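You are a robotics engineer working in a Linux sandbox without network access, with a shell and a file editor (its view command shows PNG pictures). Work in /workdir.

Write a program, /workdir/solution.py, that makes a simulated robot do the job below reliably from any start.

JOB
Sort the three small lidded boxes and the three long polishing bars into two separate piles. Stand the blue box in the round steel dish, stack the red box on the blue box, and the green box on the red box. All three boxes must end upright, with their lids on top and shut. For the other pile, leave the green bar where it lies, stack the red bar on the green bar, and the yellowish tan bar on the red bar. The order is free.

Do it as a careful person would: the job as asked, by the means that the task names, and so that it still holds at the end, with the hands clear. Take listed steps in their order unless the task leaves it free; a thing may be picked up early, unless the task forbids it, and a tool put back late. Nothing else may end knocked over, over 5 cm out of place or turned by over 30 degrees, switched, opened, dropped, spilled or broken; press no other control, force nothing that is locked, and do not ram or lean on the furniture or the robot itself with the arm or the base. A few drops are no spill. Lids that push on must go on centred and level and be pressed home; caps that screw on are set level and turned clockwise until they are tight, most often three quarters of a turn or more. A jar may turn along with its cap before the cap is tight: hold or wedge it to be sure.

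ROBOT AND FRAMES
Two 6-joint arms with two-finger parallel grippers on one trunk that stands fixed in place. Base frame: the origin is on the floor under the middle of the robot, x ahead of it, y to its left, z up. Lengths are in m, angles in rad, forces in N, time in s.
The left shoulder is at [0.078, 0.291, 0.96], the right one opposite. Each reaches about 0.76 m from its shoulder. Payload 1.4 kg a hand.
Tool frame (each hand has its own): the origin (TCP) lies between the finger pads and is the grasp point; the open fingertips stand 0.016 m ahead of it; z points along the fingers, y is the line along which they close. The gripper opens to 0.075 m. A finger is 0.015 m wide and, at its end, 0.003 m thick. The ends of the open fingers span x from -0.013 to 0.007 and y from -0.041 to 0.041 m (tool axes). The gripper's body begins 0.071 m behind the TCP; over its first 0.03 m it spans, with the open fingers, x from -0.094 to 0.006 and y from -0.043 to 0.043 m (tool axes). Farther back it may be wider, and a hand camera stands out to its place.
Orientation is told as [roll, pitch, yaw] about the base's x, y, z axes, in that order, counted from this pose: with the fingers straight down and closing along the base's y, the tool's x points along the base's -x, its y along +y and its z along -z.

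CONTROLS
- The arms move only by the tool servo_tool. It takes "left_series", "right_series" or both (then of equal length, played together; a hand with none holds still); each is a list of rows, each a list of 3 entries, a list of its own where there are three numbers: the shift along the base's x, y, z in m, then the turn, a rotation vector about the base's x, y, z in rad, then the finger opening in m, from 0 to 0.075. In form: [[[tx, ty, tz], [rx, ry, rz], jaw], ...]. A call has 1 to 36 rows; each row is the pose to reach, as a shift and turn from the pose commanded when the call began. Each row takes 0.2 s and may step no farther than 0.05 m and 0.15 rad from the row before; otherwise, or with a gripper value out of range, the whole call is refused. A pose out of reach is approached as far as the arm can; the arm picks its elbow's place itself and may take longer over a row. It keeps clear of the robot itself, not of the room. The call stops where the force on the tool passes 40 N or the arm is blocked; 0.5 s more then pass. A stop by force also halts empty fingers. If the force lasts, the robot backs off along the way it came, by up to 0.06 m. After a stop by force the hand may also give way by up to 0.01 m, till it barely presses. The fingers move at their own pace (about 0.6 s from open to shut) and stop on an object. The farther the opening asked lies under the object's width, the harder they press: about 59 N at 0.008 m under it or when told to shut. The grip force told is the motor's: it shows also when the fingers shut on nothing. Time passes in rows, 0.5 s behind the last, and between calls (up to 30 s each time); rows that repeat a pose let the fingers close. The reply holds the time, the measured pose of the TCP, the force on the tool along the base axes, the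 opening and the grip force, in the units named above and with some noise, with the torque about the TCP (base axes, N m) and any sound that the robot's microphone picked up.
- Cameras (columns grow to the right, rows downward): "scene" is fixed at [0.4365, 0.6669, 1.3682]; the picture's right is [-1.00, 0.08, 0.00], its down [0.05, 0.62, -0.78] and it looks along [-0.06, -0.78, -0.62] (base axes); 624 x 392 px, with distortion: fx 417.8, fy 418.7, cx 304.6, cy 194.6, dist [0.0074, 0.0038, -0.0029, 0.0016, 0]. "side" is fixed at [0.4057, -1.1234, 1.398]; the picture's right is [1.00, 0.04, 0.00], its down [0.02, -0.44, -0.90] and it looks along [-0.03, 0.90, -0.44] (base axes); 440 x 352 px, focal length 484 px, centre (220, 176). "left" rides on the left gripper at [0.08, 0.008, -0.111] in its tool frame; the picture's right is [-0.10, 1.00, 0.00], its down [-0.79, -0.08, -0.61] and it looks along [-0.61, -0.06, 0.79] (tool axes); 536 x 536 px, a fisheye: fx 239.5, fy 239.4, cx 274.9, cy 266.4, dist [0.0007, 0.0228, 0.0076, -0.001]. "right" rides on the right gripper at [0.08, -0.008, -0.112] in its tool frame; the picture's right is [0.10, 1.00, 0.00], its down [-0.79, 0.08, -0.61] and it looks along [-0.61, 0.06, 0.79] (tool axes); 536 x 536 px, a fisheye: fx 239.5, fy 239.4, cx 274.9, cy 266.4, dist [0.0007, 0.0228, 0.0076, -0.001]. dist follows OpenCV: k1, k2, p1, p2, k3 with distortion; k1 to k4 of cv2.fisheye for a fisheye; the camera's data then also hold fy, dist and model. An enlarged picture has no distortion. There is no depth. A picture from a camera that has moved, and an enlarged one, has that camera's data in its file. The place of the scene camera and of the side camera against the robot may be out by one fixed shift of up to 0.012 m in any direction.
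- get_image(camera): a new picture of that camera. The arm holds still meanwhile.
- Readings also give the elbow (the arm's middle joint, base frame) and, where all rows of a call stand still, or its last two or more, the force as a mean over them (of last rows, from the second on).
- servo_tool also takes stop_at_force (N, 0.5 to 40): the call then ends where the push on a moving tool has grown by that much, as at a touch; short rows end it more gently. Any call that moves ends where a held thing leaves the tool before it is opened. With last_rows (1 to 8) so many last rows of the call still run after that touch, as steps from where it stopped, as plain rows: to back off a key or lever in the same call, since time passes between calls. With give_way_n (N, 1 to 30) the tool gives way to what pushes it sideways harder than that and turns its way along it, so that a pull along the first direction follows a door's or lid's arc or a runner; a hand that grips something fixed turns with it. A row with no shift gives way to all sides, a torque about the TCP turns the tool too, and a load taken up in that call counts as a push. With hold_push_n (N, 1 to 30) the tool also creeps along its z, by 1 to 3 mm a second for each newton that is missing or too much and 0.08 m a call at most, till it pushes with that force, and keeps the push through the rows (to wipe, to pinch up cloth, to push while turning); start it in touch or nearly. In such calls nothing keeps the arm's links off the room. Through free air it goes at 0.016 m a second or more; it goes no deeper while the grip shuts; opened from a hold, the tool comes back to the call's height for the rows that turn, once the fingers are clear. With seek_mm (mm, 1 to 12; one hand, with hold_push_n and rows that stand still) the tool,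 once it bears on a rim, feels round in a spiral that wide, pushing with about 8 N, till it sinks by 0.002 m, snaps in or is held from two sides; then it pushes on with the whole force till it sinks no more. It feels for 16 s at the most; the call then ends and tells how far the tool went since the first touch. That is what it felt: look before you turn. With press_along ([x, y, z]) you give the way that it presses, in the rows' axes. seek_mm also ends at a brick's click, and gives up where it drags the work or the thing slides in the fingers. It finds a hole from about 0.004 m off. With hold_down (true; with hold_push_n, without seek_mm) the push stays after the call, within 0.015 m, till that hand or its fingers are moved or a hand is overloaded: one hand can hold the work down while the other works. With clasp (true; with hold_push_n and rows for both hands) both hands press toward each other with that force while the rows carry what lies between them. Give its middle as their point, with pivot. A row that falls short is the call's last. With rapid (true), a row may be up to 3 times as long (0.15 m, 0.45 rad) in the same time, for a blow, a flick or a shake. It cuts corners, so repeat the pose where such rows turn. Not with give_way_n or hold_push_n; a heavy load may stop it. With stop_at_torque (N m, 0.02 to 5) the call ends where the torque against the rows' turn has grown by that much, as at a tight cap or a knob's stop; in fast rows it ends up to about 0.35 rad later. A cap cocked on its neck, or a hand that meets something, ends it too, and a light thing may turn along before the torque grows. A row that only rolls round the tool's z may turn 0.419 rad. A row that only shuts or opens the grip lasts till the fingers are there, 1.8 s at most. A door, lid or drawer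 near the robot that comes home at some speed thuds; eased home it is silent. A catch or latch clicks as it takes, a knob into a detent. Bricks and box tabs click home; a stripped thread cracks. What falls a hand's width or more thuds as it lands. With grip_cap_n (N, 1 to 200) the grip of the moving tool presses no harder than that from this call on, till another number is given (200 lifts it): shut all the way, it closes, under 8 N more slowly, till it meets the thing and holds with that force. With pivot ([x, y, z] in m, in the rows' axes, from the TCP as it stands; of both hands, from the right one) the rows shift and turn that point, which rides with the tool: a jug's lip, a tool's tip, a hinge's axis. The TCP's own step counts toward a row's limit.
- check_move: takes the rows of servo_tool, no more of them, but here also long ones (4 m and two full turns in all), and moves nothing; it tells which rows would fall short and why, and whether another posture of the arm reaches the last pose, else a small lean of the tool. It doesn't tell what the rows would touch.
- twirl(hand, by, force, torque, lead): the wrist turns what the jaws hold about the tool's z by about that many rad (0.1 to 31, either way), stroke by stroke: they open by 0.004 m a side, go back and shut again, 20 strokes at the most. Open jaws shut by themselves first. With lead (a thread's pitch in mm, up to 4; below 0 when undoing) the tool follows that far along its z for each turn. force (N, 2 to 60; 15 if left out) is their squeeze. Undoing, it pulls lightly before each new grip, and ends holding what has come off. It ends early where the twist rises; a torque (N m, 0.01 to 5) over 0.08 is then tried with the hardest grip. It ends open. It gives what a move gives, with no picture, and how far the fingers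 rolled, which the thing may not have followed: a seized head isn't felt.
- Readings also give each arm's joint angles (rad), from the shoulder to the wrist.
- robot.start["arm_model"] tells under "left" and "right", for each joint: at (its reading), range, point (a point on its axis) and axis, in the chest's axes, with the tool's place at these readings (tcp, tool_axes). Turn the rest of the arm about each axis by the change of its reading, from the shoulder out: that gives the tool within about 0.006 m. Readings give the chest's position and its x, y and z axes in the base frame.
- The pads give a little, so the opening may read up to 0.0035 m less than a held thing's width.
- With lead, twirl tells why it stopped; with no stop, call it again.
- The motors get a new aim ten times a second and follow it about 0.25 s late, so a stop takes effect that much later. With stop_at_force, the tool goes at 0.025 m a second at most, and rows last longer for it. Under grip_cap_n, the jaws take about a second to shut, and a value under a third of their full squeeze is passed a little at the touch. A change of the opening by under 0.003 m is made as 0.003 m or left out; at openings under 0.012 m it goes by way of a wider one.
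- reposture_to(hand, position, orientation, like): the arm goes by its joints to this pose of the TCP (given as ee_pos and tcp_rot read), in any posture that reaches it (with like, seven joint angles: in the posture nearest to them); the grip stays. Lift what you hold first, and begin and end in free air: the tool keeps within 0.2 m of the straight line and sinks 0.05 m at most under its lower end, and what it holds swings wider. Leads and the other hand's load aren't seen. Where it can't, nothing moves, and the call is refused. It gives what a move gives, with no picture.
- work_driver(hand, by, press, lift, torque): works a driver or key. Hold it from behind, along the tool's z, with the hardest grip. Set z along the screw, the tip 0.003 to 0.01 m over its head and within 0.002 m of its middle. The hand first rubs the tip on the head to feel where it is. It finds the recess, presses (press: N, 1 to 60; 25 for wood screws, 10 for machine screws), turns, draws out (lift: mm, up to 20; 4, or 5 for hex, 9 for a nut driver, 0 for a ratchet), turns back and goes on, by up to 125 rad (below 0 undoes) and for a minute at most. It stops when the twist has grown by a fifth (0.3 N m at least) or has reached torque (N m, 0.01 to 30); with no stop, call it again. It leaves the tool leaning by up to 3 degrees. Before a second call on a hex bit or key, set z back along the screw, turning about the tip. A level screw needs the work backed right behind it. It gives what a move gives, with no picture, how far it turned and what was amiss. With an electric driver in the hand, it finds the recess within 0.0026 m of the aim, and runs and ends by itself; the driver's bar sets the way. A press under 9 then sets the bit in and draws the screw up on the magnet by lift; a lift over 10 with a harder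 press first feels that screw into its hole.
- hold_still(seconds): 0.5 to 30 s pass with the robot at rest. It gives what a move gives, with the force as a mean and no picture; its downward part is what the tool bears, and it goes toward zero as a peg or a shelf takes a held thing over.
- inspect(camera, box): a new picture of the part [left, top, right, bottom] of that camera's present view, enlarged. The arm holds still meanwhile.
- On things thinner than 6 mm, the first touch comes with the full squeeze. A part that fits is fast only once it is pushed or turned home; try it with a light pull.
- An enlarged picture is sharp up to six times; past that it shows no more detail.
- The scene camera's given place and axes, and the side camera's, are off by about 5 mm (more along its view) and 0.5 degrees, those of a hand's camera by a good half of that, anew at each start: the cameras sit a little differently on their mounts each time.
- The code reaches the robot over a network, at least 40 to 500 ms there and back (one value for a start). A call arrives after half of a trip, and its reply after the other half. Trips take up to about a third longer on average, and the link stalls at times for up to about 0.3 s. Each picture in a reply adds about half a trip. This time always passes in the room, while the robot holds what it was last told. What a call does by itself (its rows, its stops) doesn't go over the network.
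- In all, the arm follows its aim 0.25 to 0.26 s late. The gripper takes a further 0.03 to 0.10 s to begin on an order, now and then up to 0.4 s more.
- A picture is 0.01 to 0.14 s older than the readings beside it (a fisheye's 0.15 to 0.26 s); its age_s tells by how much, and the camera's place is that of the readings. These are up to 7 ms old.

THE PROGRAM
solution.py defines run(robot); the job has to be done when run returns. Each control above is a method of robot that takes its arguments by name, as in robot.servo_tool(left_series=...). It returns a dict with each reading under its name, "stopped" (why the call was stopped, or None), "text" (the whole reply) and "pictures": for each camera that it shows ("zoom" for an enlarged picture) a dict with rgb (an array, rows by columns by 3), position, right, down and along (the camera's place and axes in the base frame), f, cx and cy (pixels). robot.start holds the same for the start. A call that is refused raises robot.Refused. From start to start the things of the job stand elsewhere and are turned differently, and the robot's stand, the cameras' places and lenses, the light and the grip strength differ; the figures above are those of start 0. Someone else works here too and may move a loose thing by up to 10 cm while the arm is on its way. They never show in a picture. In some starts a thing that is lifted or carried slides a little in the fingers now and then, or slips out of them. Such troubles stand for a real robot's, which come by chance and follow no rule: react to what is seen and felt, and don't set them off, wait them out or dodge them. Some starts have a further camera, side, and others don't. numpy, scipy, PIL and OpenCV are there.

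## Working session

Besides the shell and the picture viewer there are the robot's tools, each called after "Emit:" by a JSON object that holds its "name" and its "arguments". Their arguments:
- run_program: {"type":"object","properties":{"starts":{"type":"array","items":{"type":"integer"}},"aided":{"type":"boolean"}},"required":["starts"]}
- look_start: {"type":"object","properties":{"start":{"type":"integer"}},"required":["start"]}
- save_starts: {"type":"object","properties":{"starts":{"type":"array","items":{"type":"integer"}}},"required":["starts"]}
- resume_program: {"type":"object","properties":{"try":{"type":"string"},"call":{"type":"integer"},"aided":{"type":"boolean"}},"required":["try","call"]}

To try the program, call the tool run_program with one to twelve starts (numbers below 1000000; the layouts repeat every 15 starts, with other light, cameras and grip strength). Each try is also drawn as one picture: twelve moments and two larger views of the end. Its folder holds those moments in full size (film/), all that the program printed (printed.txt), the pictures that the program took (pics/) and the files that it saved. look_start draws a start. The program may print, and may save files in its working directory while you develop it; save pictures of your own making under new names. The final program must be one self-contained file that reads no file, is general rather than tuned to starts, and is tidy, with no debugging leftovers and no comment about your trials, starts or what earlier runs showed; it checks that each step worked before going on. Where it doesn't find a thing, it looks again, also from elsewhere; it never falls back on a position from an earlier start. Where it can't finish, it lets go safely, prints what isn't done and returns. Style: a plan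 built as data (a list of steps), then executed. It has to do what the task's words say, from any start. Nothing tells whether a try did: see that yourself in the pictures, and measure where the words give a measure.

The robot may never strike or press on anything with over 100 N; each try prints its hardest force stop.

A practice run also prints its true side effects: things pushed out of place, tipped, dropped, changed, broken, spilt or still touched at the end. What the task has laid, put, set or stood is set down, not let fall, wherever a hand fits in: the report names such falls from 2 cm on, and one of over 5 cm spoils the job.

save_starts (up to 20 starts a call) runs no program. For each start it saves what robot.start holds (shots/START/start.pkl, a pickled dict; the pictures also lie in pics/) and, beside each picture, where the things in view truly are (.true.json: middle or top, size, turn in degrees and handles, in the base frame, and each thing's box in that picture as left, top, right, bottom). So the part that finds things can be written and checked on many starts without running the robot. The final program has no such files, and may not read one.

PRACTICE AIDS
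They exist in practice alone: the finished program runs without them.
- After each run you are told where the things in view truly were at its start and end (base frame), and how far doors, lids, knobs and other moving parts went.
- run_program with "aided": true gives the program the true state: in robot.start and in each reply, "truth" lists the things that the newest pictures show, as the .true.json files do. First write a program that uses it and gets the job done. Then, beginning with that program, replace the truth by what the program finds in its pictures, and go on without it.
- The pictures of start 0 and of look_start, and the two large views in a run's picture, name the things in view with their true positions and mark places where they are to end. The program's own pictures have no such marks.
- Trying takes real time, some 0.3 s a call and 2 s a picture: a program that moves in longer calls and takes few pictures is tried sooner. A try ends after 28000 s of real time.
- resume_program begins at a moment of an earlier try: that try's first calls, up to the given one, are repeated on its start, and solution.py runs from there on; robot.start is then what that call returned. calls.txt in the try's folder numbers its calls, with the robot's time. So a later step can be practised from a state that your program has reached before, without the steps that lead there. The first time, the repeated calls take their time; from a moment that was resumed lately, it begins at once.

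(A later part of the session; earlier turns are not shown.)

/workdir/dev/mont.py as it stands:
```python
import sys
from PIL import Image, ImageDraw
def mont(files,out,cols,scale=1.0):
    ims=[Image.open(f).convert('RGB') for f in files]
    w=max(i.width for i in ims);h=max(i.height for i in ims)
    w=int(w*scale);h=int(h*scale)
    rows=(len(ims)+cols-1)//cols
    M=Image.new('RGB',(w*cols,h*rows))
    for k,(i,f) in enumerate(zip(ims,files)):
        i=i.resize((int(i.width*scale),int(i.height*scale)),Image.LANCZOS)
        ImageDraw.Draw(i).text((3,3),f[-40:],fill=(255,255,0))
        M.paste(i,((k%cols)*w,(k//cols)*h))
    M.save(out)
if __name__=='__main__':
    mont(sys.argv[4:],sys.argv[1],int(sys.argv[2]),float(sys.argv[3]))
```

Emit:
{"name": "run_program", "arguments": {"starts": [4,7,8,10,11,21], "aided": true}}

```text
start 4: the program ran to its end; ended at 211 s after 127 calls; force stops 0; side effects: none; picture: runs/012_start4/film.png
truly, at the start (base frame, m): ring box middle [0.343, 0.034, 0.77], turned -59.0 degrees; steel parts dish middle [0.53, 0.125, 0.781], turned -3.0 degrees; ring box middle [0.391, 0.153, 0.77], turned -82.0 degrees; blue ring box lid middle [0.343, 0.034, 0.791], turned to -0.0 degrees (shut 0.0, open 95.0); ring box middle [0.508, 0.266, 0.77], turned 18.0 degrees; red ring box lid middle [0.391, 0.153, 0.791], turned to -0.0 degrees (shut 0.0, open 95.0); red rouge bar middle [0.38, -0.05, 0.772], turned 90.0 degrees; green compound bar middle [0.538, -0.053, 0.772], turned -67.0 degrees; new tan compound bar middle [0.355, -0.115, 0.772], turned 111.0 degrees; green ring box lid middle [0.508, 0.266, 0.791], turned to -0.0 degrees (shut 0.0, open 95.0); mid-size patterned cast silver ring middle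 [0.62, 0.328, 0.77], turned 174.0 degrees; small cast silver signet ring middle [0.616, 0.366, 0.768], turned -119.0 degrees; casting dish middle [0.635, 0.35, 0.769], turned 94.0 degrees; small narrow plain cast silver ring middle [0.654, 0.318, 0.768], turned -27.0 degrees; mid-size cast silver signet ring middle [0.653, 0.351, 0.769], turned 40.0 degrees; large wide plain cast silver ring middle [0.648, 0.383, 0.769], turned 107.0 degrees
truly, at the end (base frame, m): ring box middle [0.529, 0.125, 0.784], turned -92.0 degrees; steel parts dish middle [0.53, 0.125, 0.781], turned -3.0 degrees; ring box middle [0.532, 0.124, 0.821], turned -93.0 degrees; blue ring box lid middle [0.529, 0.125, 0.805], turned to -0.0 degrees (shut 0.0, open 95.0); ring box middle [0.533, 0.124, 0.858], turned 87.0 degrees; red ring box lid middle [0.531, 0.124, 0.842], turned to -0.0 degrees (shut 0.0, open 95.0); red rouge bar middle [0.38, -0.05, 0.772], turned 90.0 degrees; green compound bar middle [0.538, -0.053, 0.772], turned -67.0 degrees; new tan compound bar middle [0.355, -0.115, 0.772], turned 111.0 degrees
truly, parts that move: blue ring box lid turns from 0 (shut) to 95 (open) degrees: -0 at the start, -0 to -0 on the way, -0 at the end; red ring box lid turns from 0 (shut) to 95 (open) degrees: -0 at the start, -0 to 0.1 on the way, -0 at the end; green ring box lid turns from 0 (shut) to 95 (open) degrees: -0 at the start, -0 to 1.7 on the way, 0.1 at the end; outlet switch turns from -12 (shut) to 12 (open) degrees: 12 at the start, 12 to 12 on the way, 12 at the end; sanding spindle turns from 0 (shut) to 360 (open) degrees: 0 at the start, 0 to 0 on the way, 0 at the end
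Stacking the red bar: no hand can take the red bar to the green bar.
Stacking the red bar: no hand can take the red bar to the green bar.
Stacking the red bar: no hand can take the red bar to the green bar.
Stacking the red bar: no hand can take the red bar to the green bar.
Stacking the red bar: no hand can take the red bar to the green bar.
Stacking the red bar: no hand can take the red bar to the green bar.
Not done: the red bar is not on the green bar.
Not done: the tan bar is not on the red bar.
clock 210.9 pictures 45 real 172

start 7: the program ran to its end; ended at 352 s after 207 calls; force stops 0; side effects: none; picture: runs/012_start7/film.png
truly, at the start (base frame, m): ring box middle [0.296, 0.013, 0.77], turned -96.0 degrees; steel parts dish middle [0.473, 0.057, 0.781], turned -89.0 degrees; ring box middle [0.336, 0.184, 0.77], turned 127.0 degrees; blue ring box lid middle [0.296, 0.013, 0.791], turned to -0.0 degrees (shut 0.0, open 95.0); ring box middle [0.379, 0.268, 0.77], turned 84.0 degrees; red ring box lid middle [0.336, 0.184, 0.791], turned to -0.0 degrees (shut 0.0, open 95.0); red rouge bar middle [0.354, -0.118, 0.772], turned 110.0 degrees; green compound bar middle [0.475, -0.12, 0.772], turned -29.0 degrees; new tan compound bar middle [0.424, -0.235, 0.772], turned -81.0 degrees; green ring box lid middle [0.379, 0.268, 0.791], turned to -0.0 degrees (shut 0.0, open 95.0); mid-size patterned cast silver ring middle [0.57, 0.278, 0.77], turned 174.0 degrees; small cast silver signet ring middle [0.566, 0.316, 0.768], turned -119.0 degrees; casting dish middle [0.585, 0.3, 0.769], turned 94.0 degrees; small narrow plain cast silver ring middle [0.604, 0.268, 0.768], turned -27.0 degrees; mid-size cast silver signet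 ring middle [0.603, 0.301, 0.769], turned 40.0 degrees; large wide plain cast silver ring middle [0.598, 0.333, 0.769], turned 107.0 degrees
truly, at the end (base frame, m): ring box middle [0.476, 0.061, 0.784], turned 135.0 degrees; steel parts dish middle [0.473, 0.057, 0.781], turned -89.0 degrees; ring box middle [0.479, 0.059, 0.821], turned 140.0 degrees; blue ring box lid middle [0.477, 0.061, 0.805], turned to -0.0 degrees (shut 0.0, open 95.0); ring box middle [0.48, 0.059, 0.858], turned 50.0 degrees; red ring box lid middle [0.479, 0.06, 0.842], turned to -0.0 degrees (shut 0.0, open 95.0); red rouge bar middle [0.478, -0.12, 0.796], turned 150.0 degrees; green compound bar middle [0.475, -0.12, 0.772], turned -29.0 degrees; new tan compound bar middle [0.478, -0.119, 0.82], turned -30.0 degrees
truly, parts that move: blue ring box lid turns from 0 (shut) to 95 (open) degrees: -0 at the start, -0 to -0 on the way, -0 at the end; red ring box lid turns from 0 (shut) to 95 (open) degrees: -0 at the start, -0 to 0.1 on the way, -0 at the end; green ring box lid turns from 0 (shut) to 95 (open) degrees: -0 at the start, -0 to -0 on the way, -0 at the end; sanding spindle turns from 0 (shut) to 360 (open) degrees: 0 at the start, 0 to 0 on the way, 0 at the end
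clock 351.7 pictures 76 real 279

start 8: the program ran to its end; ended at 387 s after 213 calls; force stops 0; side effects: none; picture: runs/012_start8/film.png
truly, at the start (base frame, m): ring box middle [0.401, -0.015, 0.77], turned 67.0 degrees; steel parts dish middle [0.582, 0.019, 0.781], turned -3.0 degrees; ring box middle [0.456, 0.153, 0.77], turned -23.0 degrees; blue ring box lid middle [0.401, -0.015, 0.791], turned to -0.0 degrees (shut 0.0, open 95.0); ring box middle [0.507, 0.316, 0.77], turned -53.0 degrees; red ring box lid middle [0.456, 0.153, 0.791], turned to -0.0 degrees (shut 0.0, open 95.0); red rouge bar middle [0.43, -0.1, 0.772], turned 90.0 degrees; green compound bar middle [0.554, -0.21, 0.772], turned 31.0 degrees; new tan compound bar middle [0.407, -0.192, 0.772], turned -68.0 degrees; green ring box lid middle [0.507, 0.316, 0.791], turned to -0.0 degrees (shut 0.0, open 95.0)
truly, at the end (base frame, m): ring box middle [0.58, 0.016, 0.784], turned 120.0 degrees; steel parts dish middle [0.582, 0.019, 0.781], turned -3.0 degrees; ring box middle [0.583, 0.016, 0.821], turned -60.0 degrees; blue ring box lid middle [0.581, 0.016, 0.805], turned to -0.0 degrees (shut 0.0, open 95.0); ring box middle [0.584, 0.015, 0.858], turned -136.0 degrees; red ring box lid middle [0.583, 0.016, 0.842], turned to -0.0 degrees (shut 0.0, open 95.0); red rouge bar middle [0.554, -0.208, 0.796], turned 32.0 degrees; green compound bar middle [0.554, -0.21, 0.772], turned 31.0 degrees; new tan compound bar middle [0.553, -0.21, 0.82], turned -149.0 degrees
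truly, parts that move: blue ring box lid turns from 0 (shut) to 95 (open) degrees: -0 at the start, -0 to -0 on the way, -0 at the end; red ring box lid turns from 0 (shut) to 95 (open) degrees: -0 at the start, -0 to -0 on the way, -0 at the end; green ring box lid turns from 0 (shut) to 95 (open) degrees: -0 at the start, -0 to -0 on the way, -0 at the end; sanding spindle turns from 0 (shut) to 360 (open) degrees: 0 at the start, 0 to 0 on the way, 0 at the end; table drawer slides from 0 (shut) to 330 (open) mm: 92 at the start, 92 to 92 on the way, 92 at the end
clock 386.7 pictures 74 real 296

start 10: the program ran to its end; ended at 884 s after 436 calls; force stops 0; side effects: none; picture: runs/012_start10/film.png
truly, at the start (base frame, m): ring box middle [0.397, -0.035, 0.77], turned 10.0 degrees; steel parts dish middle [0.58, -0.01, 0.781], turned 90.0 degrees; ring box middle [0.429, 0.072, 0.77], turned 135.0 degrees; blue ring box lid middle [0.397, -0.035, 0.791], turned to -0.0 degrees (shut 0.0, open 95.0); ring box middle [0.485, 0.164, 0.77], turned 59.0 degrees; red ring box lid middle [0.429, 0.072, 0.791], turned to -0.0 degrees (shut 0.0, open 95.0); red rouge bar middle [0.468, -0.154, 0.772], turned -169.0 degrees; green compound bar middle [0.525, -0.178, 0.772], turned 176.0 degrees; new tan compound bar middle [0.374, -0.242, 0.772], turned 172.0 degrees; green ring box lid middle [0.485, 0.164, 0.791], turned to -0.0 degrees (shut 0.0, open 95.0); mid-size patterned cast silver ring middle [0.67, 0.228, 0.77], turned 174.0 degrees; small cast silver signet ring middle [0.666, 0.266, 0.768], turned -119.0 degrees; casting dish middle [0.685, 0.25, 0.769], turned 94.0 degrees; small narrow plain cast silver ring middle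 [0.704, 0.218, 0.768], turned -27.0 degrees
truly, at the end (base frame, m): ring box middle [0.578, -0.007, 0.784], turned 30.0 degrees; steel parts dish middle [0.58, -0.01, 0.781], turned 90.0 degrees; ring box middle [0.429, 0.072, 0.77], turned 135.0 degrees; blue ring box lid middle [0.578, -0.007, 0.805], turned to -0.0 degrees (shut 0.0, open 95.0); ring box middle [0.485, 0.164, 0.77], turned 59.0 degrees; red ring box lid middle [0.429, 0.072, 0.791], turned to -0.0 degrees (shut 0.0, open 95.0); red rouge bar middle [0.453, -0.163, 0.772], turned -171.0 degrees; green compound bar middle [0.525, -0.178, 0.772], turned 176.0 degrees; new tan compound bar middle [0.374, -0.242, 0.772], turned 172.0 degrees
truly, parts that move: blue ring box lid turns from 0 (shut) to 95 (open) degrees: -0 at the start, -0 to -0 on the way, -0 at the end; red ring box lid turns from 0 (shut) to 95 (open) degrees: -0 at the start, -0 to -0 on the way, -0 at the end; green ring box lid turns from 0 (shut) to 95 (open) degrees: -0 at the start, -0 to -0 on the way, -0 at the end; sanding spindle turns from 0 (shut) to 360 (open) degrees: 0 at the start, 0 to 0 on the way, 0 at the end
Stacking the red bar: lost sight of the green bar.
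Stacking the red bar: lost sight of the green bar.
Stacking the red bar: lost sight of the green bar.
Stacking the red bar: lost sight of the green bar.
Stacking the red bar: lost sight of the green bar.
Stacking the red bar: lost sight of the green bar.
Stacking the red box: lost sight of the red box.
Stacking the red box: the red box is not where it was taken to be.
Stacking the red box: the red box is not where it was taken to be.
Stacking the red box: the red box is not where it was taken to be.
Stacking the red box: no hand can take the red box to the blue box.
Stacking the red box: no hand can take the red box to the blue box.
Not done: the red bar is not on the green bar.
Not done: the tan bar is not on the red bar.
Not done: the red box is not on the blue box.
Not done: the green box is not on the red box.
clock 883.7 pictures 107 real 616

start 11: the program ran to its end; ended at 638 s after 345 calls; force stops 0; side effects: ring box tipped; picture: runs/012_start11/film.png
truly, at the start (base frame, m): ring box middle [0.356, -0.039, 0.77], turned -126.0 degrees; steel parts dish middle [0.52, 0.002, 0.781], turned -174.0 degrees; ring box middle [0.377, 0.046, 0.77], turned -72.0 degrees; blue ring box lid middle [0.356, -0.039, 0.791], turned to -0.0 degrees (shut 0.0, open 95.0); ring box middle [0.415, 0.25, 0.77], turned -43.0 degrees; red ring box lid middle [0.377, 0.046, 0.791], turned to -0.0 degrees (shut 0.0, open 95.0); red rouge bar middle [0.405, -0.153, 0.772], turned 95.0 degrees; green compound bar middle [0.495, -0.245, 0.772], turned -167.0 degrees; new tan compound bar middle [0.402, -0.243, 0.772], turned -158.0 degrees; green ring box lid middle [0.415, 0.25, 0.791], turned to -0.0 degrees (shut 0.0, open 95.0); mid-size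 patterned cast silver ring middle [0.62, 0.228, 0.77], turned 174.0 degrees; small cast silver signet ring middle [0.616, 0.266, 0.768], turned -119.0 degrees; casting dish middle [0.635, 0.25, 0.769], turned 94.0 degrees; small narrow plain cast silver ring middle [0.654, 0.218, 0.768], turned -27.0 degrees; mid-size cast silver signet ring middle [0.653, 0.251, 0.769], turned 40.0 degrees; large wide plain cast silver ring middle [0.648, 0.283, 0.769], turned 107.0 degrees
truly, at the end (base frame, m): ring box middle [0.518, 0.005, 0.784], turned -167.0 degrees; steel parts dish middle [0.52, 0.002, 0.781], turned -173.0 degrees; ring box middle [0.513, 0.025, 0.821], turned -67.0 degrees; blue ring box lid middle [0.518, 0.006, 0.805], turned to -0.0 degrees (shut 0.0, open 95.0); ring box middle [0.537, -0.032, 0.812], turned -68.0 degrees; red ring box lid middle [0.513, 0.025, 0.842], turned to -0.0 degrees (shut 0.0, open 95.0); red rouge bar middle [0.496, -0.245, 0.796], turned -167.0 degrees; green compound bar middle [0.495, -0.245, 0.772], turned -167.0 degrees; new tan compound bar middle [0.495, -0.245, 0.82], turned -167.0 degrees
truly, parts that move: blue ring box lid turns from 0 (shut) to 95 (open) degrees: -0 at the start, -0 to -0 on the way, -0 at the end; red ring box lid turns from 0 (shut) to 95 (open) degrees: -0 at the start, -0 to 0.1 on the way, -0 at the end; green ring box lid turns from 0 (shut) to 95 (open) degrees: -0 at the start, -0 to 26.2 on the way, -0 at the end; sanding spindle turns from 0 (shut) to 360 (open) degrees: 0 at the start, 0 to 0 on the way, 0 at the end; outlet switch turns from -12 (shut) to 12 (open) degrees: 12 at the start, 12 to 12 on the way, 12 at the end; table drawer slides from 0 (shut) to 330 (open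) mm: 92 at the start, 92 to 92 on the way, 92 at the end; pliers handle turns from 0 (shut) to 35 (open) degrees: 0 at the start, 0 to 0 on the way, 0 at the end
Stacking the green box: the green box slid in the fingers.
Stacking the green box: the green box slid in the fingers.
Stacking the red box: the red box is not where it was taken to be.
Stacking the red box: the blue box is not where it was taken to be.
Stacking the blue box: the dish is not where it was taken to be.
Stacking the blue box: the dish is not where it was taken to be.
Stacking the blue box: the dish is not where it was taken to be.
Stacking the blue box: the dish is not where it was taken to be.
Stacking the blue box: the dish is not where it was taken to be.
Not done: the blue box is not on the dish.
Not done: the red box is not on the blue box.
Not done: the green box is not on the red box.
clock 637.5 pictures 116 real 471

start 21: the program ran to its end; ended at 503 s after 335 calls; force stops 0; side effects: none; picture: runs/012_start21/film.png
truly, at the start (base frame, m): ring box middle [0.289, 0.074, 0.77], turned -1.0 degrees; steel parts dish middle [0.448, 0.087, 0.781], turned -137.0 degrees; ring box middle [0.334, 0.256, 0.77], turned -54.0 degrees; blue ring box lid middle [0.289, 0.074, 0.791], turned to -0.0 degrees (shut 0.0, open 95.0); ring box middle [0.447, 0.272, 0.77], turned 116.0 degrees; red ring box lid middle [0.334, 0.256, 0.791], turned to -0.0 degrees (shut 0.0, open 95.0); red rouge bar middle [0.42, -0.126, 0.772], turned 127.0 degrees; green compound bar middle [0.498, -0.048, 0.772], turned -89.0 degrees; new tan compound bar middle [0.288, -0.227, 0.772], turned 53.0 degrees; green ring box lid middle [0.447, 0.272, 0.791], turned to -0.0 degrees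 (shut 0.0, open 95.0); mid-size patterned cast silver ring middle [0.57, 0.328, 0.77], turned 174.0 degrees; small cast silver signet ring middle [0.566, 0.366, 0.768], turned -119.0 degrees; casting dish middle [0.585, 0.35, 0.769], turned 94.0 degrees; small narrow plain cast silver ring middle [0.604, 0.318, 0.768], turned -27.0 degrees; mid-size cast silver signet ring middle [0.603, 0.351, 0.769], turned 40.0 degrees; large wide plain cast silver ring middle [0.598, 0.383, 0.769], turned 107.0 degrees
truly, at the end (base frame, m): ring box middle [0.447, 0.093, 0.784], turned 1.0 degrees; steel parts dish middle [0.448, 0.087, 0.781], turned -137.0 degrees; ring box middle [0.445, 0.093, 0.821], turned -90.0 degrees; blue ring box lid middle [0.447, 0.093, 0.805], turned to -0.0 degrees (shut 0.0, open 95.0); ring box middle [0.445, 0.092, 0.858], turned 90.0 degrees; red ring box lid middle [0.445, 0.093, 0.842], turned to -0.0 degrees (shut 0.0, open 95.0); red rouge bar middle [0.497, -0.049, 0.796], turned 91.0 degrees; green compound bar middle [0.498, -0.048, 0.772], turned -89.0 degrees; new tan compound bar middle [0.499, -0.046, 0.82], turned -120.0 degrees
truly, parts that move: blue ring box lid turns from 0 (shut) to 95 (open) degrees: -0 at the start, -0 to -0 on the way, -0 at the end; red ring box lid turns from 0 (shut) to 95 (open) degrees: -0 at the start, -0 to 0.1 on the way, -0 at the end; green ring box lid turns from 0 (shut) to 95 (open) degrees: -0 at the start, -0 to -0 on the way, -0 at the end; outlet switch turns from -12 (shut) to 12 (open) degrees: 12 at the start, 12 to 12 on the way, 12 at the end; sanding spindle turns from 0 (shut) to 360 (open) degrees: 0 at the start, 0 to 0 on the way, 0 at the end
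Stacking the tan bar: the tan bar slid in the fingers.
Stacking the tan bar: the tan bar slid in the fingers.
Stacking the tan bar: the tan bar slid in the fingers.
Stacking the tan bar: the tan bar slid in the fingers.
Stacking the red bar: no hand can take the red bar to the green bar.
Stacking the red bar: no hand can take the red bar to the green bar.
Stacking the red bar: no hand can take the red bar to the green bar.
Stacking the red bar: no hand can take the red bar to the green bar.
Stacking the red bar: no hand can take the red bar to the green bar.
Stacking the blue box: lost sight of the blue box.
Not done: the red bar is not on the green bar.
clock 502.5 pictures 112 real 416
```

```bash
cd /workdir && cat > dev/lg.sh <<'EOF'
#!/bin/bash
# lg.sh run [before] [pattern] [max]
grep -v "neighbour" runs/$1/log.txt | grep -B${2:-6} -m${4:-4} "${3:-TROUBLE}" | cut -c1-175
EOF
chmod +x dev/lg.sh; dev/lg.sh 012_start21 7 TROUBLE 5; echo; dev/lg.sh 012_start21 5 "lost sight" 1
```

```text
[91 #20] measure tan bar [ 0.2895 -0.2271] yaw 139 q 1.00 share 1.00 lean [ 2.7 -1.5 -1.2] sag 3.2 err [ 1.5 -0.1  0. ] yaw -3.5
[91 #20]   off [ 1.2  1.9 -2.4] [-0.   0.3 -0. ]
[93 #21] measure tan bar [ 0.2895 -0.2256] yaw 140 q 0.97 share 1.00 lean [ 2.6 -1.5 -1.3] sag 3.2 err [1.5 1.4 0. ] yaw -3.5
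[93 #21]   off [0.7 1.7 0.3] [-0.1 -0.5  0.3]
[96 #22] hold tan bar q 0.75 share 1.00 change(tool) [ 0.2 -1.8 -0.1] [-1.1  0.   0. ] y 0.0 err [1.5 1.2 0.9] tilt 1.8 true (1,)
[96 #22] travel right [ 0.474 -0.08   0.866] merit 0.000 cruise 0.864
[98 #23] hold tan bar q 0.74 share 1.00 change(tool) [ 0.1  0.  -0. ] [ 1.2 -0.4 -0.1] y 0.0 err [1.2 1.  1. ] tilt 1.0 true (1,)
[98 #23] TROUBLE the tan bar slid in the fingers
--
[128 #29] hold tan bar q 0.84 share 1.00 change(tool) [ 0.  -1.6 -0. ] [ 0.   0.1 -0.1] y -0.1 err [ 2.2 -0.   0.8] tilt 0.6 true (1,)
[128 #29] travel right [ 0.474 -0.08   0.869] merit 0.000 cruise 0.866
[130 #30] hold tan bar q 0.81 share 1.00 change(tool) [ 0.1 -0.  -0.1] [ 0.5 -0.1 -0. ] y -0.0 err [1.9 0.7 1.3] tilt 0.5 true (1,)
[136 #31] hold tan bar q 0.91 share 1.00 change(tool) [-0.1 -0.2 -0. ] [ 2.3 -0.1  0.5] y -0.3 err [-2.9  2.7  0.2] tilt 3.0 true (0,)
[142 #32] hold tan bar q 0.87 share 1.00 change(tool) [-0.1  0.2 -0.1] [ 0.7  0.2 -0.2] y -0.1 err [-6.3  1.   0.1] tilt 3.0 true (2,)
[148 #33] locate red bar [((0.89), ([ 0.5  , -0.044])), ((0.16), ([ 0.452, -0.043])), ((0.05), ([ 0.497, -0.086]))]
[148 #34] hold tan bar q 0.72 share 1.00 change(tool) [ 0.  -0.2  0.3] [-0.7  0.4  0.1] y -0.3 err [-2.7 -2.3  2.7] tilt 2.5 true (3,)
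[148 #34] TROUBLE the tan bar slid in the fingers
--
[185 #37] measure tan bar [ 0.2861 -0.2304] yaw 139 q 0.99 share 1.00 lean [ 1.9 -1.8 -1.5] sag 1.3 err [ 1.1 -1.4  0. ] yaw -3.7
[185 #37]   off [ 0.3  2.1 -0.4] [ 0.1 -0.2  0.3]
[188 #38] measure tan bar [ 0.2859 -0.2279] yaw 139 q 1.00 share 1.00 lean [ 1.8 -1.6 -1.5] sag 3.0 err [0.9 1.1 0. ] yaw -3.6
[188 #38]   off [-0.1  2.3 -2.9] [-0.4 -0.1  0.3]
[190 #39] measure tan bar [ 0.2861 -0.2279] yaw 139 q 0.96 share 1.00 lean [ 1.8 -1.4 -1.5] sag 3.2 err [1.1 1.1 0. ] yaw -3.8
[190 #39]   off [-0.4  0.9  0.6] [ 0.2 -0.3 -0.1]
[195 #40] hold tan bar q 0.73 share 1.00 change(tool) [-0.1 -0.7 -0.1] [ 0.  -0.5  0.5] y -0.2 err [1.1 0.6 0.8] tilt 0.6 true (0,)
[195 #40] TROUBLE the tan bar slid in the fingers
--
[218 #46] hold tan bar q 0.82 share 1.00 change(tool) [-0.5 -1.2 -0.5] [ 0.1 -0.3  0.2] y -0.1 err [1.7 1.3 0.3] tilt 0.8 true (1,)
[218 #46] travel right [ 0.475 -0.08   0.869] merit 0.000 cruise 0.861
[220 #47] hold tan bar q 0.82 share 1.00 change(tool) [0.1 0.1 0.1] [ 0.1 -0.1 -0.1] y 0.1 err [1.1 1.3 0.4] tilt 0.9 true (1,)
[226 #48] hold tan bar q 0.90 share 1.00 change(tool) [-0.1 -0.1 -0.1] [1.6 0.1 0.3] y -0.1 err [-3.2  2.8 -0. ] tilt 2.6 true (1,)
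[231 #49] hold tan bar q 0.88 share 1.00 change(tool) [-0.1  0.1 -0.1] [-0.1  0.3 -0.2] y 0.1 err [-6.   0.6  1. ] tilt 2.4 true (1,)
[238 #50] locate red bar [((0.89), ([ 0.499, -0.043])), ((0.14), ([ 0.453, -0.041])), ((0.05), ([ 0.499, -0.086]))]
[238 #51] hold tan bar q 0.70 share 1.00 change(tool) [-0.1 -0.1  0.3] [-0.5  0.1  0.1] y -0.0 err [-2.2 -2.   2. ] tilt 1.1 true (3,)
[238 #51] TROUBLE the tan bar slid in the fingers
--
[312 #62]   off [-4.7 -1.9 -0.2] [-0.7  0.2 -0.2]
[315 #63] hold tan bar q 0.77 share 1.00 change(tool) [ 0.5  1.  -0. ] [ 0.3 -0.5 -0.4] y 1.1 err [-4.  -1.7  9.2] tilt 7.6 true (6,)
[315 #63] measure red bar [ 0.4936 -0.0497] yaw -2 q 1.00 share 0.24 lean [ 0.5 -1.1 -1.9] sag 9.4 err [-3.4 -0.7  0. ] yaw -3.1
[315 #63]   off [ 0.5  0.3 -0.3] [-0.5 -0.2 -0.5]
[317 #64]   touch -4.0000000000000036 [1.9 1.2 9.6] [-1.1, -0.2, 4.5] (([ 0.499, -0.046,  0.821]), 5)
[325 #65] measure tan bar [ 0.4955 -0.0499] yaw -32 q 0.97 share 1.00 lean [ 0.8 -0.6 -1.7] sag 0.4 err [-3.5 -3.9  0. ] yaw -2.2
[325 #65] placed tan bar [ 1.9 -0.2 24. ]
[325 #65] TROUBLE no hand can take the red bar to the green bar

[352 #67] travel left [0.29  0.086 0.866] merit 0.000 cruise 0.869
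[358 #68] locate blue box [((0.86), ([0.287, 0.07 ])), ((0.33), ([0.286, 0.059])), ((0.0), ([ 0.21 , -0.005]))]
[358 #69] measure blue box [0.2847 0.0689] yaw -1 q 0.99 share 1.00 lean [ 1.1  1.7 -0.1] sag -5.1 err [-4.3 -5.1  0. ] yaw -0.0
[358 #69] grasp left pitch 10 cost 0.05 clasp -3.00 [-0.004 -0.017 -0.005] [ 0.01 -0.03 -0.02]
[362 #70] measure failed blue box 0.016666666666666666 1.0 0.9999999847704917 -0.00014113015436889587
[362 #70] TROUBLE lost sight of the blue box
```

```bash
cd /workdir && dev/lg.sh 012_start10 4 TROUBLE 1;  dev/lg.sh 012_start10 8 "TROUBLE.*red box" 2; echo; grep -v neighbour runs/012_start11/log.txt | grep -B14 -A22 -m1 TROUBLE | cut -c1-175
```

```text
[76 #11] hold red bar q 0.99 share 1.00 change(tool) [-0.1 -0.   2.8] [-0.9 -1.2 -0.1] y -0.2 err [-1.4  3.1 -1.3] tilt 1.2 true (2,)
[76 #11] measure green bar [ 0.5244 -0.1725] yaw 89 q 1.00 share 0.52 lean [-0.5 -0.7 -0.1] sag 1.0 err [-0.6  5.5  0. ] yaw 3.2
[81 #12] hold red bar q 1.00 share 1.00 change(tool) [-0.1 -0.  -0.7] [0.5 1.3 0.1] y -0.2 err [-2.1  2.2 -1.3] tilt 1.6 true (2,)
[81 #12] measure failed green bar 1.0 0.11666666666666667 0.9999999942459273 0.0002154988269045255
[81 #12] TROUBLE lost sight of the green bar
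[675 #84] measure red box [0.4302 0.0712] yaw 46 q 1.00 share 1.00 lean [-1.2  0.   1. ] sag 0.4 err [ 1.2 -0.8  0. ] yaw 0.7
[675 #84] grasp right pitch 40 cost 0.39 clasp 0.04 [ 0.002 -0.012  0.001] [0.01 0.01 1.54]
[675 #84] travel left [0.132 0.56  0.97 ] merit 0.000 cruise 0.917
[686 #84] travel right [0.427 0.068 0.866] merit 0.000 cruise 0.919
[701 #85] locate red box [((0.38), ([0.46 , 0.104])), ((0.01), ([0.471, 0.151])), ((0.0), ([0.59 , 0.151]))]
[701 #86] measure red box [0.4567 0.1049] yaw 48 q 0.62 share 1.00 lean [-3.  -0.8  1.8] sag -13.4 err [27.7 32.9  0. ] yaw 2.7
[701 #86] grasp right pitch 40 cost 0.39 clasp 0.04 [ 0.024  0.032 -0.   ] [-0.03 -0.02  0.03]
[709 #87] measure failed red box 0.24166666666666667 1.0 0.999994531200159 0.0019498443060047554
[709 #87] TROUBLE lost sight of the red box
[709 #87] travel right [0.454 0.102 0.866] merit 0.000 cruise 0.857
[717 #88] locate red box [((0.13), ([0.525, 0.168])), ((0.13), ([0.42 , 0.134])), ((0.12), ([0.42 , 0.136]))]
[717 #89] measure failed red box 0.18333333333333332 1.0 0.9999581715479325 0.0022211427018428154
[717 #89] TROUBLE the red box is not where it was taken to be

[240 #56] measure red box [0.5289 0.0107] yaw 14 q 1.00 share 1.00 lean [ 0.   1.6 -1.9] sag -5.5 err [ 6.4 10.7  0. ] yaw 2.7
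[240 #56] placed red box [ 3.9  0.1 37. ]
[240 #56] travel right [ 0.132 -0.56   0.97 ] merit 0.000 cruise 0.935
[254 #56] travel left [0.407 0.269 0.866] merit 0.000 cruise 0.918
[263 #57] locate green box [((0.78), ([0.418, 0.248])), ((0.07), ([0.416, 0.233]))]
[263 #58] measure green box [0.4167 0.2509] yaw 49 q 0.98 share 1.00 lean [-1.3 -1.4  1.1] sag 0.7 err [1.7 0.9 0. ] yaw 1.5
[263 #58] grasp left pitch 40 cost 0.38 clasp 3.00 [ 0.007 -0.021 -0.   ] [-0.04 -0.01 -0.04]
[268 #59] measure green box [0.4162 0.2515] yaw 49 q 0.99 share 1.00 lean [-1.2 -1.8  1. ] sag 0.5 err [1.2 1.5 0. ] yaw 2.0
[268 #59]   off [-0.5  0.2 -0.8] [-0.1  0.6  0.2]
[271 #60] measure green box [0.4152 0.2501] yaw 49 q 0.93 share 1.00 lean [-1.1 -2.   1. ] sag 1.0 err [0.2 0.1 0. ] yaw 2.3
[271 #60]   off [-1.  -1.8  0.2] [-0.2  0.4  0.1]
[276 #61] hold green box q 0.93 share 1.00 change(tool) [ 0.2  1.8 -0.5] [-0.5  1.2 -0.2] y 1.4 err [ 0.7 -0.2  0.3] tilt 1.3 true (0, -0.0)
[276 #61] travel left [0.528 0.01  0.911] merit 0.000 cruise 0.906
[279 #62] hold green box q 0.43 share 1.00 change(tool) [3.9 0.1 1.8] [-0.4 -1.4 -0.3] y 0.1 err [-1.5 -3.3 21.6] tilt 0.4 true (34, 25.2)
[279 #62] TROUBLE the green box slid in the fingers
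[290 #62]   ! None ['heard: thud']
[298 #62] travel left [0.413 0.247 0.866] merit 0.000 cruise 0.864
[301 #63] locate green box [((0.86), ([0.423, 0.252]))]
[301 #64] measure green box [0.4228 0.2524] yaw 48 q 0.99 share 1.00 lean [-1.2 -2.2  1.1] sag -0.3 err [3.4 0.4 0. ] yaw 1.5
[301 #64] grasp left pitch 40 cost 0.46 clasp 12.00 [ 0.006  0.004 -0.002] [ 0.    0.01 -0.02]
[305 #65] measure green box [0.4219 0.2522] yaw 49 q 1.00 share 1.00 lean [-1.2 -2.3  1. ] sag 0.2 err [2.4 0.2 0. ] yaw 1.7
[305 #65]   off [-0.6 -0.1 -1.2] [-0.1 -0.   0.4]
[309 #66] measure green box [0.4206 0.2507] yaw 49 q 0.98 share 1.00 lean [-1.1 -2.2  0.9] sag 0.8 err [ 1.1 -1.3  0. ] yaw 1.6
[309 #66]   off [-0.6 -1.5 -0.9] [0.1 0.2 0.4]
[313 #67] hold green box q 0.94 share 1.00 change(tool) [-0.6  0.4 -0.5] [-0.3  0.8  0. ] y -0.1 err [ 1.3 -2.2  0.6] tilt 0.8 true (0, -0.0)
[313 #67] travel left [0.526 0.01  0.912] merit 0.000 cruise 0.902
[316 #68] hold green box q 0.42 share 1.00 change(tool) [ 1.5  0.  -0. ] [-0.   0.1  0. ] y 0.0 err [-1.5 -4.5 21.9] tilt 0.9 true (33, 26.2)
[316 #68] TROUBLE the green box slid in the fingers
[327 #68]   ! None ['heard: thud']
[338 #68] travel left [0.418 0.248 0.866] merit 0.000 cruise 0.861
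[341 #69] locate green box [((0.83), ([0.427, 0.253]))]
[341 #70] measure green box [0.4269 0.2532] yaw 47 q 1.00 share 1.00 lean [-1.1 -2.1  1. ] sag -0.5 err [2.9 0.2 0. ] yaw 1.5
[341 #70] grasp left pitch 40 cost 0.47 clasp 21.00 [ 0.003  0.004 -0.003] [ 0.    0.01 -0.02]
[345 #71] measure green box [0.4263 0.2527] yaw 47 q 1.00 share 1.00 lean [-1.1 -2.3  0.9] sag 0.4 err [ 2.3 -0.3  0. ] yaw 1.5
[345 #71]   off [-0.4 -1.7 -1.2] [-0.6  0.2 -0.2]
[350 #72] measure green box [0.425  0.2522] yaw 48 q 0.98 share 1.00 lean [-1.  -2.2  0.9] sag 0.8 err [ 1.  -0.8  0. ] yaw 1.8
[350 #72]   off [-2.4 -0.9  0.5] [0.  0.  0.5]
```

```bash
cd /workdir && grep -v neighbour runs/012_start11/log.txt | sed -n '/#73\]/,/#88\]/p' | cut -c1-175; python dev/mont.py view/a.png 4 0.7 runs/012_start21/fit_023* runs/012_start21/fit_034*yellow* runs/012_start21/fit_063*yellow* runs/012_start10/fit_086* runs/012_start10/fit_089* $(ls runs/012_start10/pics/*right.png | tail -3 | head -1) runs/012_start11/fit_062* runs/012_start11/fit_061*
```

```text
[355 #73] hold green box q 0.92 share 1.00 change(tool) [ 0.2 -1.1 -0.3] [0.1 1.  0.2] y 0.1 err [ 1.1 -1.1  0.2] tilt 1.0 true (0, -0.0)
[355 #73] travel left [0.528 0.01  0.911] merit 0.000 cruise 0.901
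[358 #74] hold green box q 0.97 share 1.00 change(tool) [ 0.1  0.1 -0.1] [-0.3 -0.1 -0.2] y 0.1 err [ 1.8 -0.6  0.2] tilt 0.7 true (1, -0.0)
[361 #75] hold green box q 0.95 share 1.00 change(tool) [-0.1 -0.  -0. ] [ 0.1  0.2 -0.1] y 0.1 err [ 1.1 -2.4  0.4] tilt 0.8 true (1, 0.0)
[364 #76] hold green box q 0.96 share 1.00 change(tool) [-0.2  0.1  0.3] [ 0.1 -0.1  0. ] y 0.1 err [ 0.  -3.2  1.5] tilt 0.5 true (1, 0.1)
[369 #77] locate red box [((0.94), ([ 0.526, -0.003])), ((0.15), ([0.653, 0.045])), ((0.0), ([0.643, 0.09 ]))]
[369 #78] hold green box q 0.89 share 1.00 change(tool) [-0.1 -0.3 -0.1] [0.2 0.9 0.7] y -0.1 err [ 0.4 -2.2  3.2] tilt 1.4 true (1, 0.1)
[369 #78] measure red box [ 0.5256 -0.0021] yaw 12 q 1.00 share 1.00 lean [-1.8 -2.4  1.5] sag -2.5 err [ 3.1 -2.1  0. ] yaw 1.3
[373 #79] hold green box q 0.93 share 1.00 change(tool) [-0.1  0.2  0.2] [-0.3 -0.4 -0.7] y 0.1 err [-0.3 -4.4  0.3] tilt 0.8 true (2, 0.1)
[373 #79] measure red box [ 0.5232 -0.0042] yaw 12 q 1.00 share 0.72 lean [-1.8 -2.3  1.5] sag -2.9 err [ 0.7 -4.2  0. ] yaw 1.2
[373 #79]   off [-2.9 -1.8 -0.4] [ 0.2  0.7 -0.8]
[376 #80] hold green box q 0.92 share 1.00 change(tool) [-0.  -0.2  0.1] [ 0.8 -0.1  0.4] y -0.2 err [-0.2 -4.5 -0.2] tilt 0.1 true (1, 0.1)
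[376 #80] measure red box [ 0.5231 -0.0042] yaw 12 q 1.00 share 0.70 lean [-1.8 -2.3  1.6] sag -3.3 err [ 0.6 -4.2  0. ] yaw 1.2
[376 #80]   off [0.3 0.3 0. ] [ 0.1 -0.1  1. ]
[380 #81]   touch -4.0000000000000036 [ 1.3 -0.  -0.1] [3.6, -3.6, 3.0] (([0.5245, 0.    , 0.8695]), 2)
[386 #82] measure green box [ 0.5269 -0.003 ] yaw 12 q 1.00 share 1.00 lean [-1.8 -2.2  1.5] sag -2.8 err [ 1.9 -3.   0. ] yaw 1.1
[386 #82] placed green box [ 3.8  1.2 37. ]
[386 #82] travel left [ 0.519 -0.005  0.917] merit 0.000 cruise 0.937
[390 #83] locate red box [((0.04), ([ 0.507, -0.014])), ((-0.0), ([0.683, 0.111]))]
[390 #84] measure failed red box 0.5083333333333333 1.0 0.9997968405054546 0.0006866704204121499
[390 #84] TROUBLE the red box is not where it was taken to be
[390 #84] travel left [0.132 0.56  0.97 ] merit 0.000 cruise 0.943
[404 #85] survey red box [((0.23), ([0.712, 0.058])), ((0.21), ([0.712, 0.051])), ((0.04), ([ 0.515, -0.008]))]
[404 #85] survey green box [((0.4), ([0.483, 0.042])), ((0.35), ([0.481, 0.048]))]
[404 #85] travel left [0.525 0.011 0.895] merit 0.000 cruise 0.932
[420 #86] locate blue box [((0.01), ([ 0.675, -0.   ])), ((0.0), ([0.493, 0.013])), ((0.0), ([ 0.595, -0.149]))]
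[420 #87] measure failed blue box 0.5333333333333333 1.0 0.9991746560086597 -0.0018845958662881968
[420 #87] TROUBLE the blue box is not where it was taken to be
[420 #87] travel left [0.132 0.56  0.97 ] merit 0.000 cruise 0.934
[434 #88] survey blue box [((0.02), ([0.44 , 0.012]))]
```

View /workdir/view/a.png

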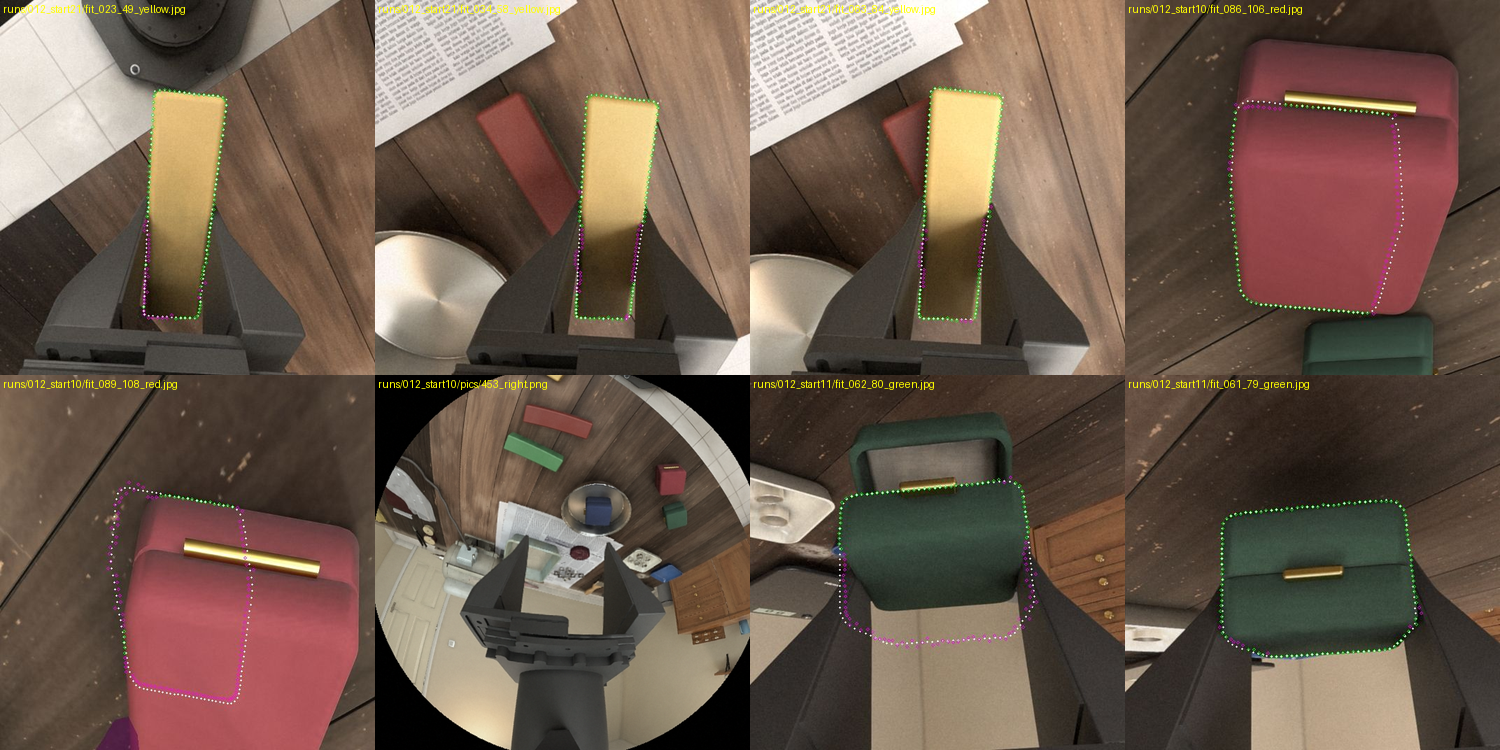

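```bash
cd /workdir && awk '$1>684 && $1<712' runs/012_start10/moves.txt | cut -c1-170; grep -n "70[01]\.[0-9] s\|69[0-9]\.[0-9] s" runs/012_start10/calls.txt; ls runs/012_start10/pics | grep png | sed -n '88,91p'; python dev/mont.py view/a.png 2 1 runs/012_start10/pics/$(ls runs/012_start10/pics | grep png | sed -n '89p') runs/012_start10/pics/$(ls runs/012_start10/pics | grep png | sed -n '92p'); cat runs/012_start10/pics/$(ls runs/012_start10/pics | grep png | sed -n '89p' | sed 's/png/json/')
```

```text
685.2 left rows 16 last [-205.5   76.4   35.6] pos [0.1323, 0.5586, 0.9711] F [-0.3, -3.0, -1.6] w 0.0704 gf 0 lag [ -4.  -7. -13.  11.   5.   3.] 
686.5 left rows 3 last [ 0.3 -1.1 -4.3] pos [0.1327, 0.5596, 0.9704] F [0.7, 0.1, 0.6] w 0.0704 gf 0 lag [-6. 12. -8.  1.  3. -1.] 
692.2 right rows 25 last [319.8 192.3 -75.6] pos [0.4552, -0.3644, 0.9142] F [0.7, -0.2, 0.4] w 0.0700 gf 0 lag [-11.  28. -31.  -2.  -5. -29.] 
697.9 right rows 25 last [-16.8 423.1 -39. ] pos [0.4385, 0.0544, 0.8742] F [-1.5, -4.1, 0.5] w 0.0700 gf 0 lag [  1.  26. -27.   4.  -4.  -8.] 
699.1 right rows 3 last [-4.5 21.3  7.5] pos [0.434, 0.076, 0.882] F [-3.1, -4.0, 0.7] w 0.0700 gf 0 lag [ 16.  28. -44.  13.   4.   0.] 
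700.6 right rows 4 last [-5.  -7.1  7.7] pos [0.4297, 0.0699, 0.8793] F [0.2, 0.4, -0.9] w 0.0700 gf 0 lag [ 13.  30. -37.  20.  12.   8.] 
703.1 right rows 6 last [ 24.3  31.  -11.8] pos [0.4546, 0.1012, 0.8787] F [-3.9, -4.5, -0.5] w 0.0700 gf 0 lag [ 15.  10. -42.  29.  15.  -2.] 
704.4 right rows 3 last [ -0.8   1.  -10. ] pos [0.4549, 0.1023, 0.8682] F [-5.1, -4.6, 0.2] w 0.0700 gf 0 lag [ 16.  31. -42.  26.  15.   3.] 
706.3 right rows 6 last [ -7.   -2.9 -30.5] pos [0.449, 0.1004, 0.8414] F [0.7, 0.7, 2.7] w 0.0700 gf 0 lag [ 16.  21. -29.  16.  13.  12.] 
707.7 right rows 4 last [11.2 -4.4  6.4] pos [0.4544, 0.0979, 0.8428] F [-5.3, -4.2, 1.6] w 0.0700 gf 0 lag [ 13.  23. -11.   5.   3.  16.] 
709.2 right rows 4 last [ 1.1  4.3 10.1] pos [0.4581, 0.102, 0.8516] F [1.8, 1.4, 0.5] w 0.0700 gf 0 lag [  3.  22. -28.  16.   7.  11.] 
710.9 right rows 3 last [ 1.5  1.6 22.3] pos [0.4569, 0.1008, 0.86] F [-0.4, 0.0, -2.5] w 0.0700 gf 0 lag [  8.  12. -17.  13.   7.   0.] 
346:346 692.2 s servo_tool
347:347 697.9 s servo_tool
348:348 699.1 s servo_tool
349:349 700.6 s servo_tool
350:350 700.7 s get_image
351:351 701.1 s inspect
390_zoom.png
398_right.png
399_zoom.png
405_zoom.png
{"position": [0.3412, -0.0295, 0.9132], "right": [-0.7585, 0.6452, -0.0913], "down": [0.0756, 0.2263, 0.9711], "along": [0.6473, 0.7297, -0.2205], "f": 239.5, "cx": 274.9, "cy": 266.4, "fy": 239.4, "dist": [0.0007, 0.0228, 0.0076, -0.001], "model": "fisheye", "age_s": 0.185}
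```

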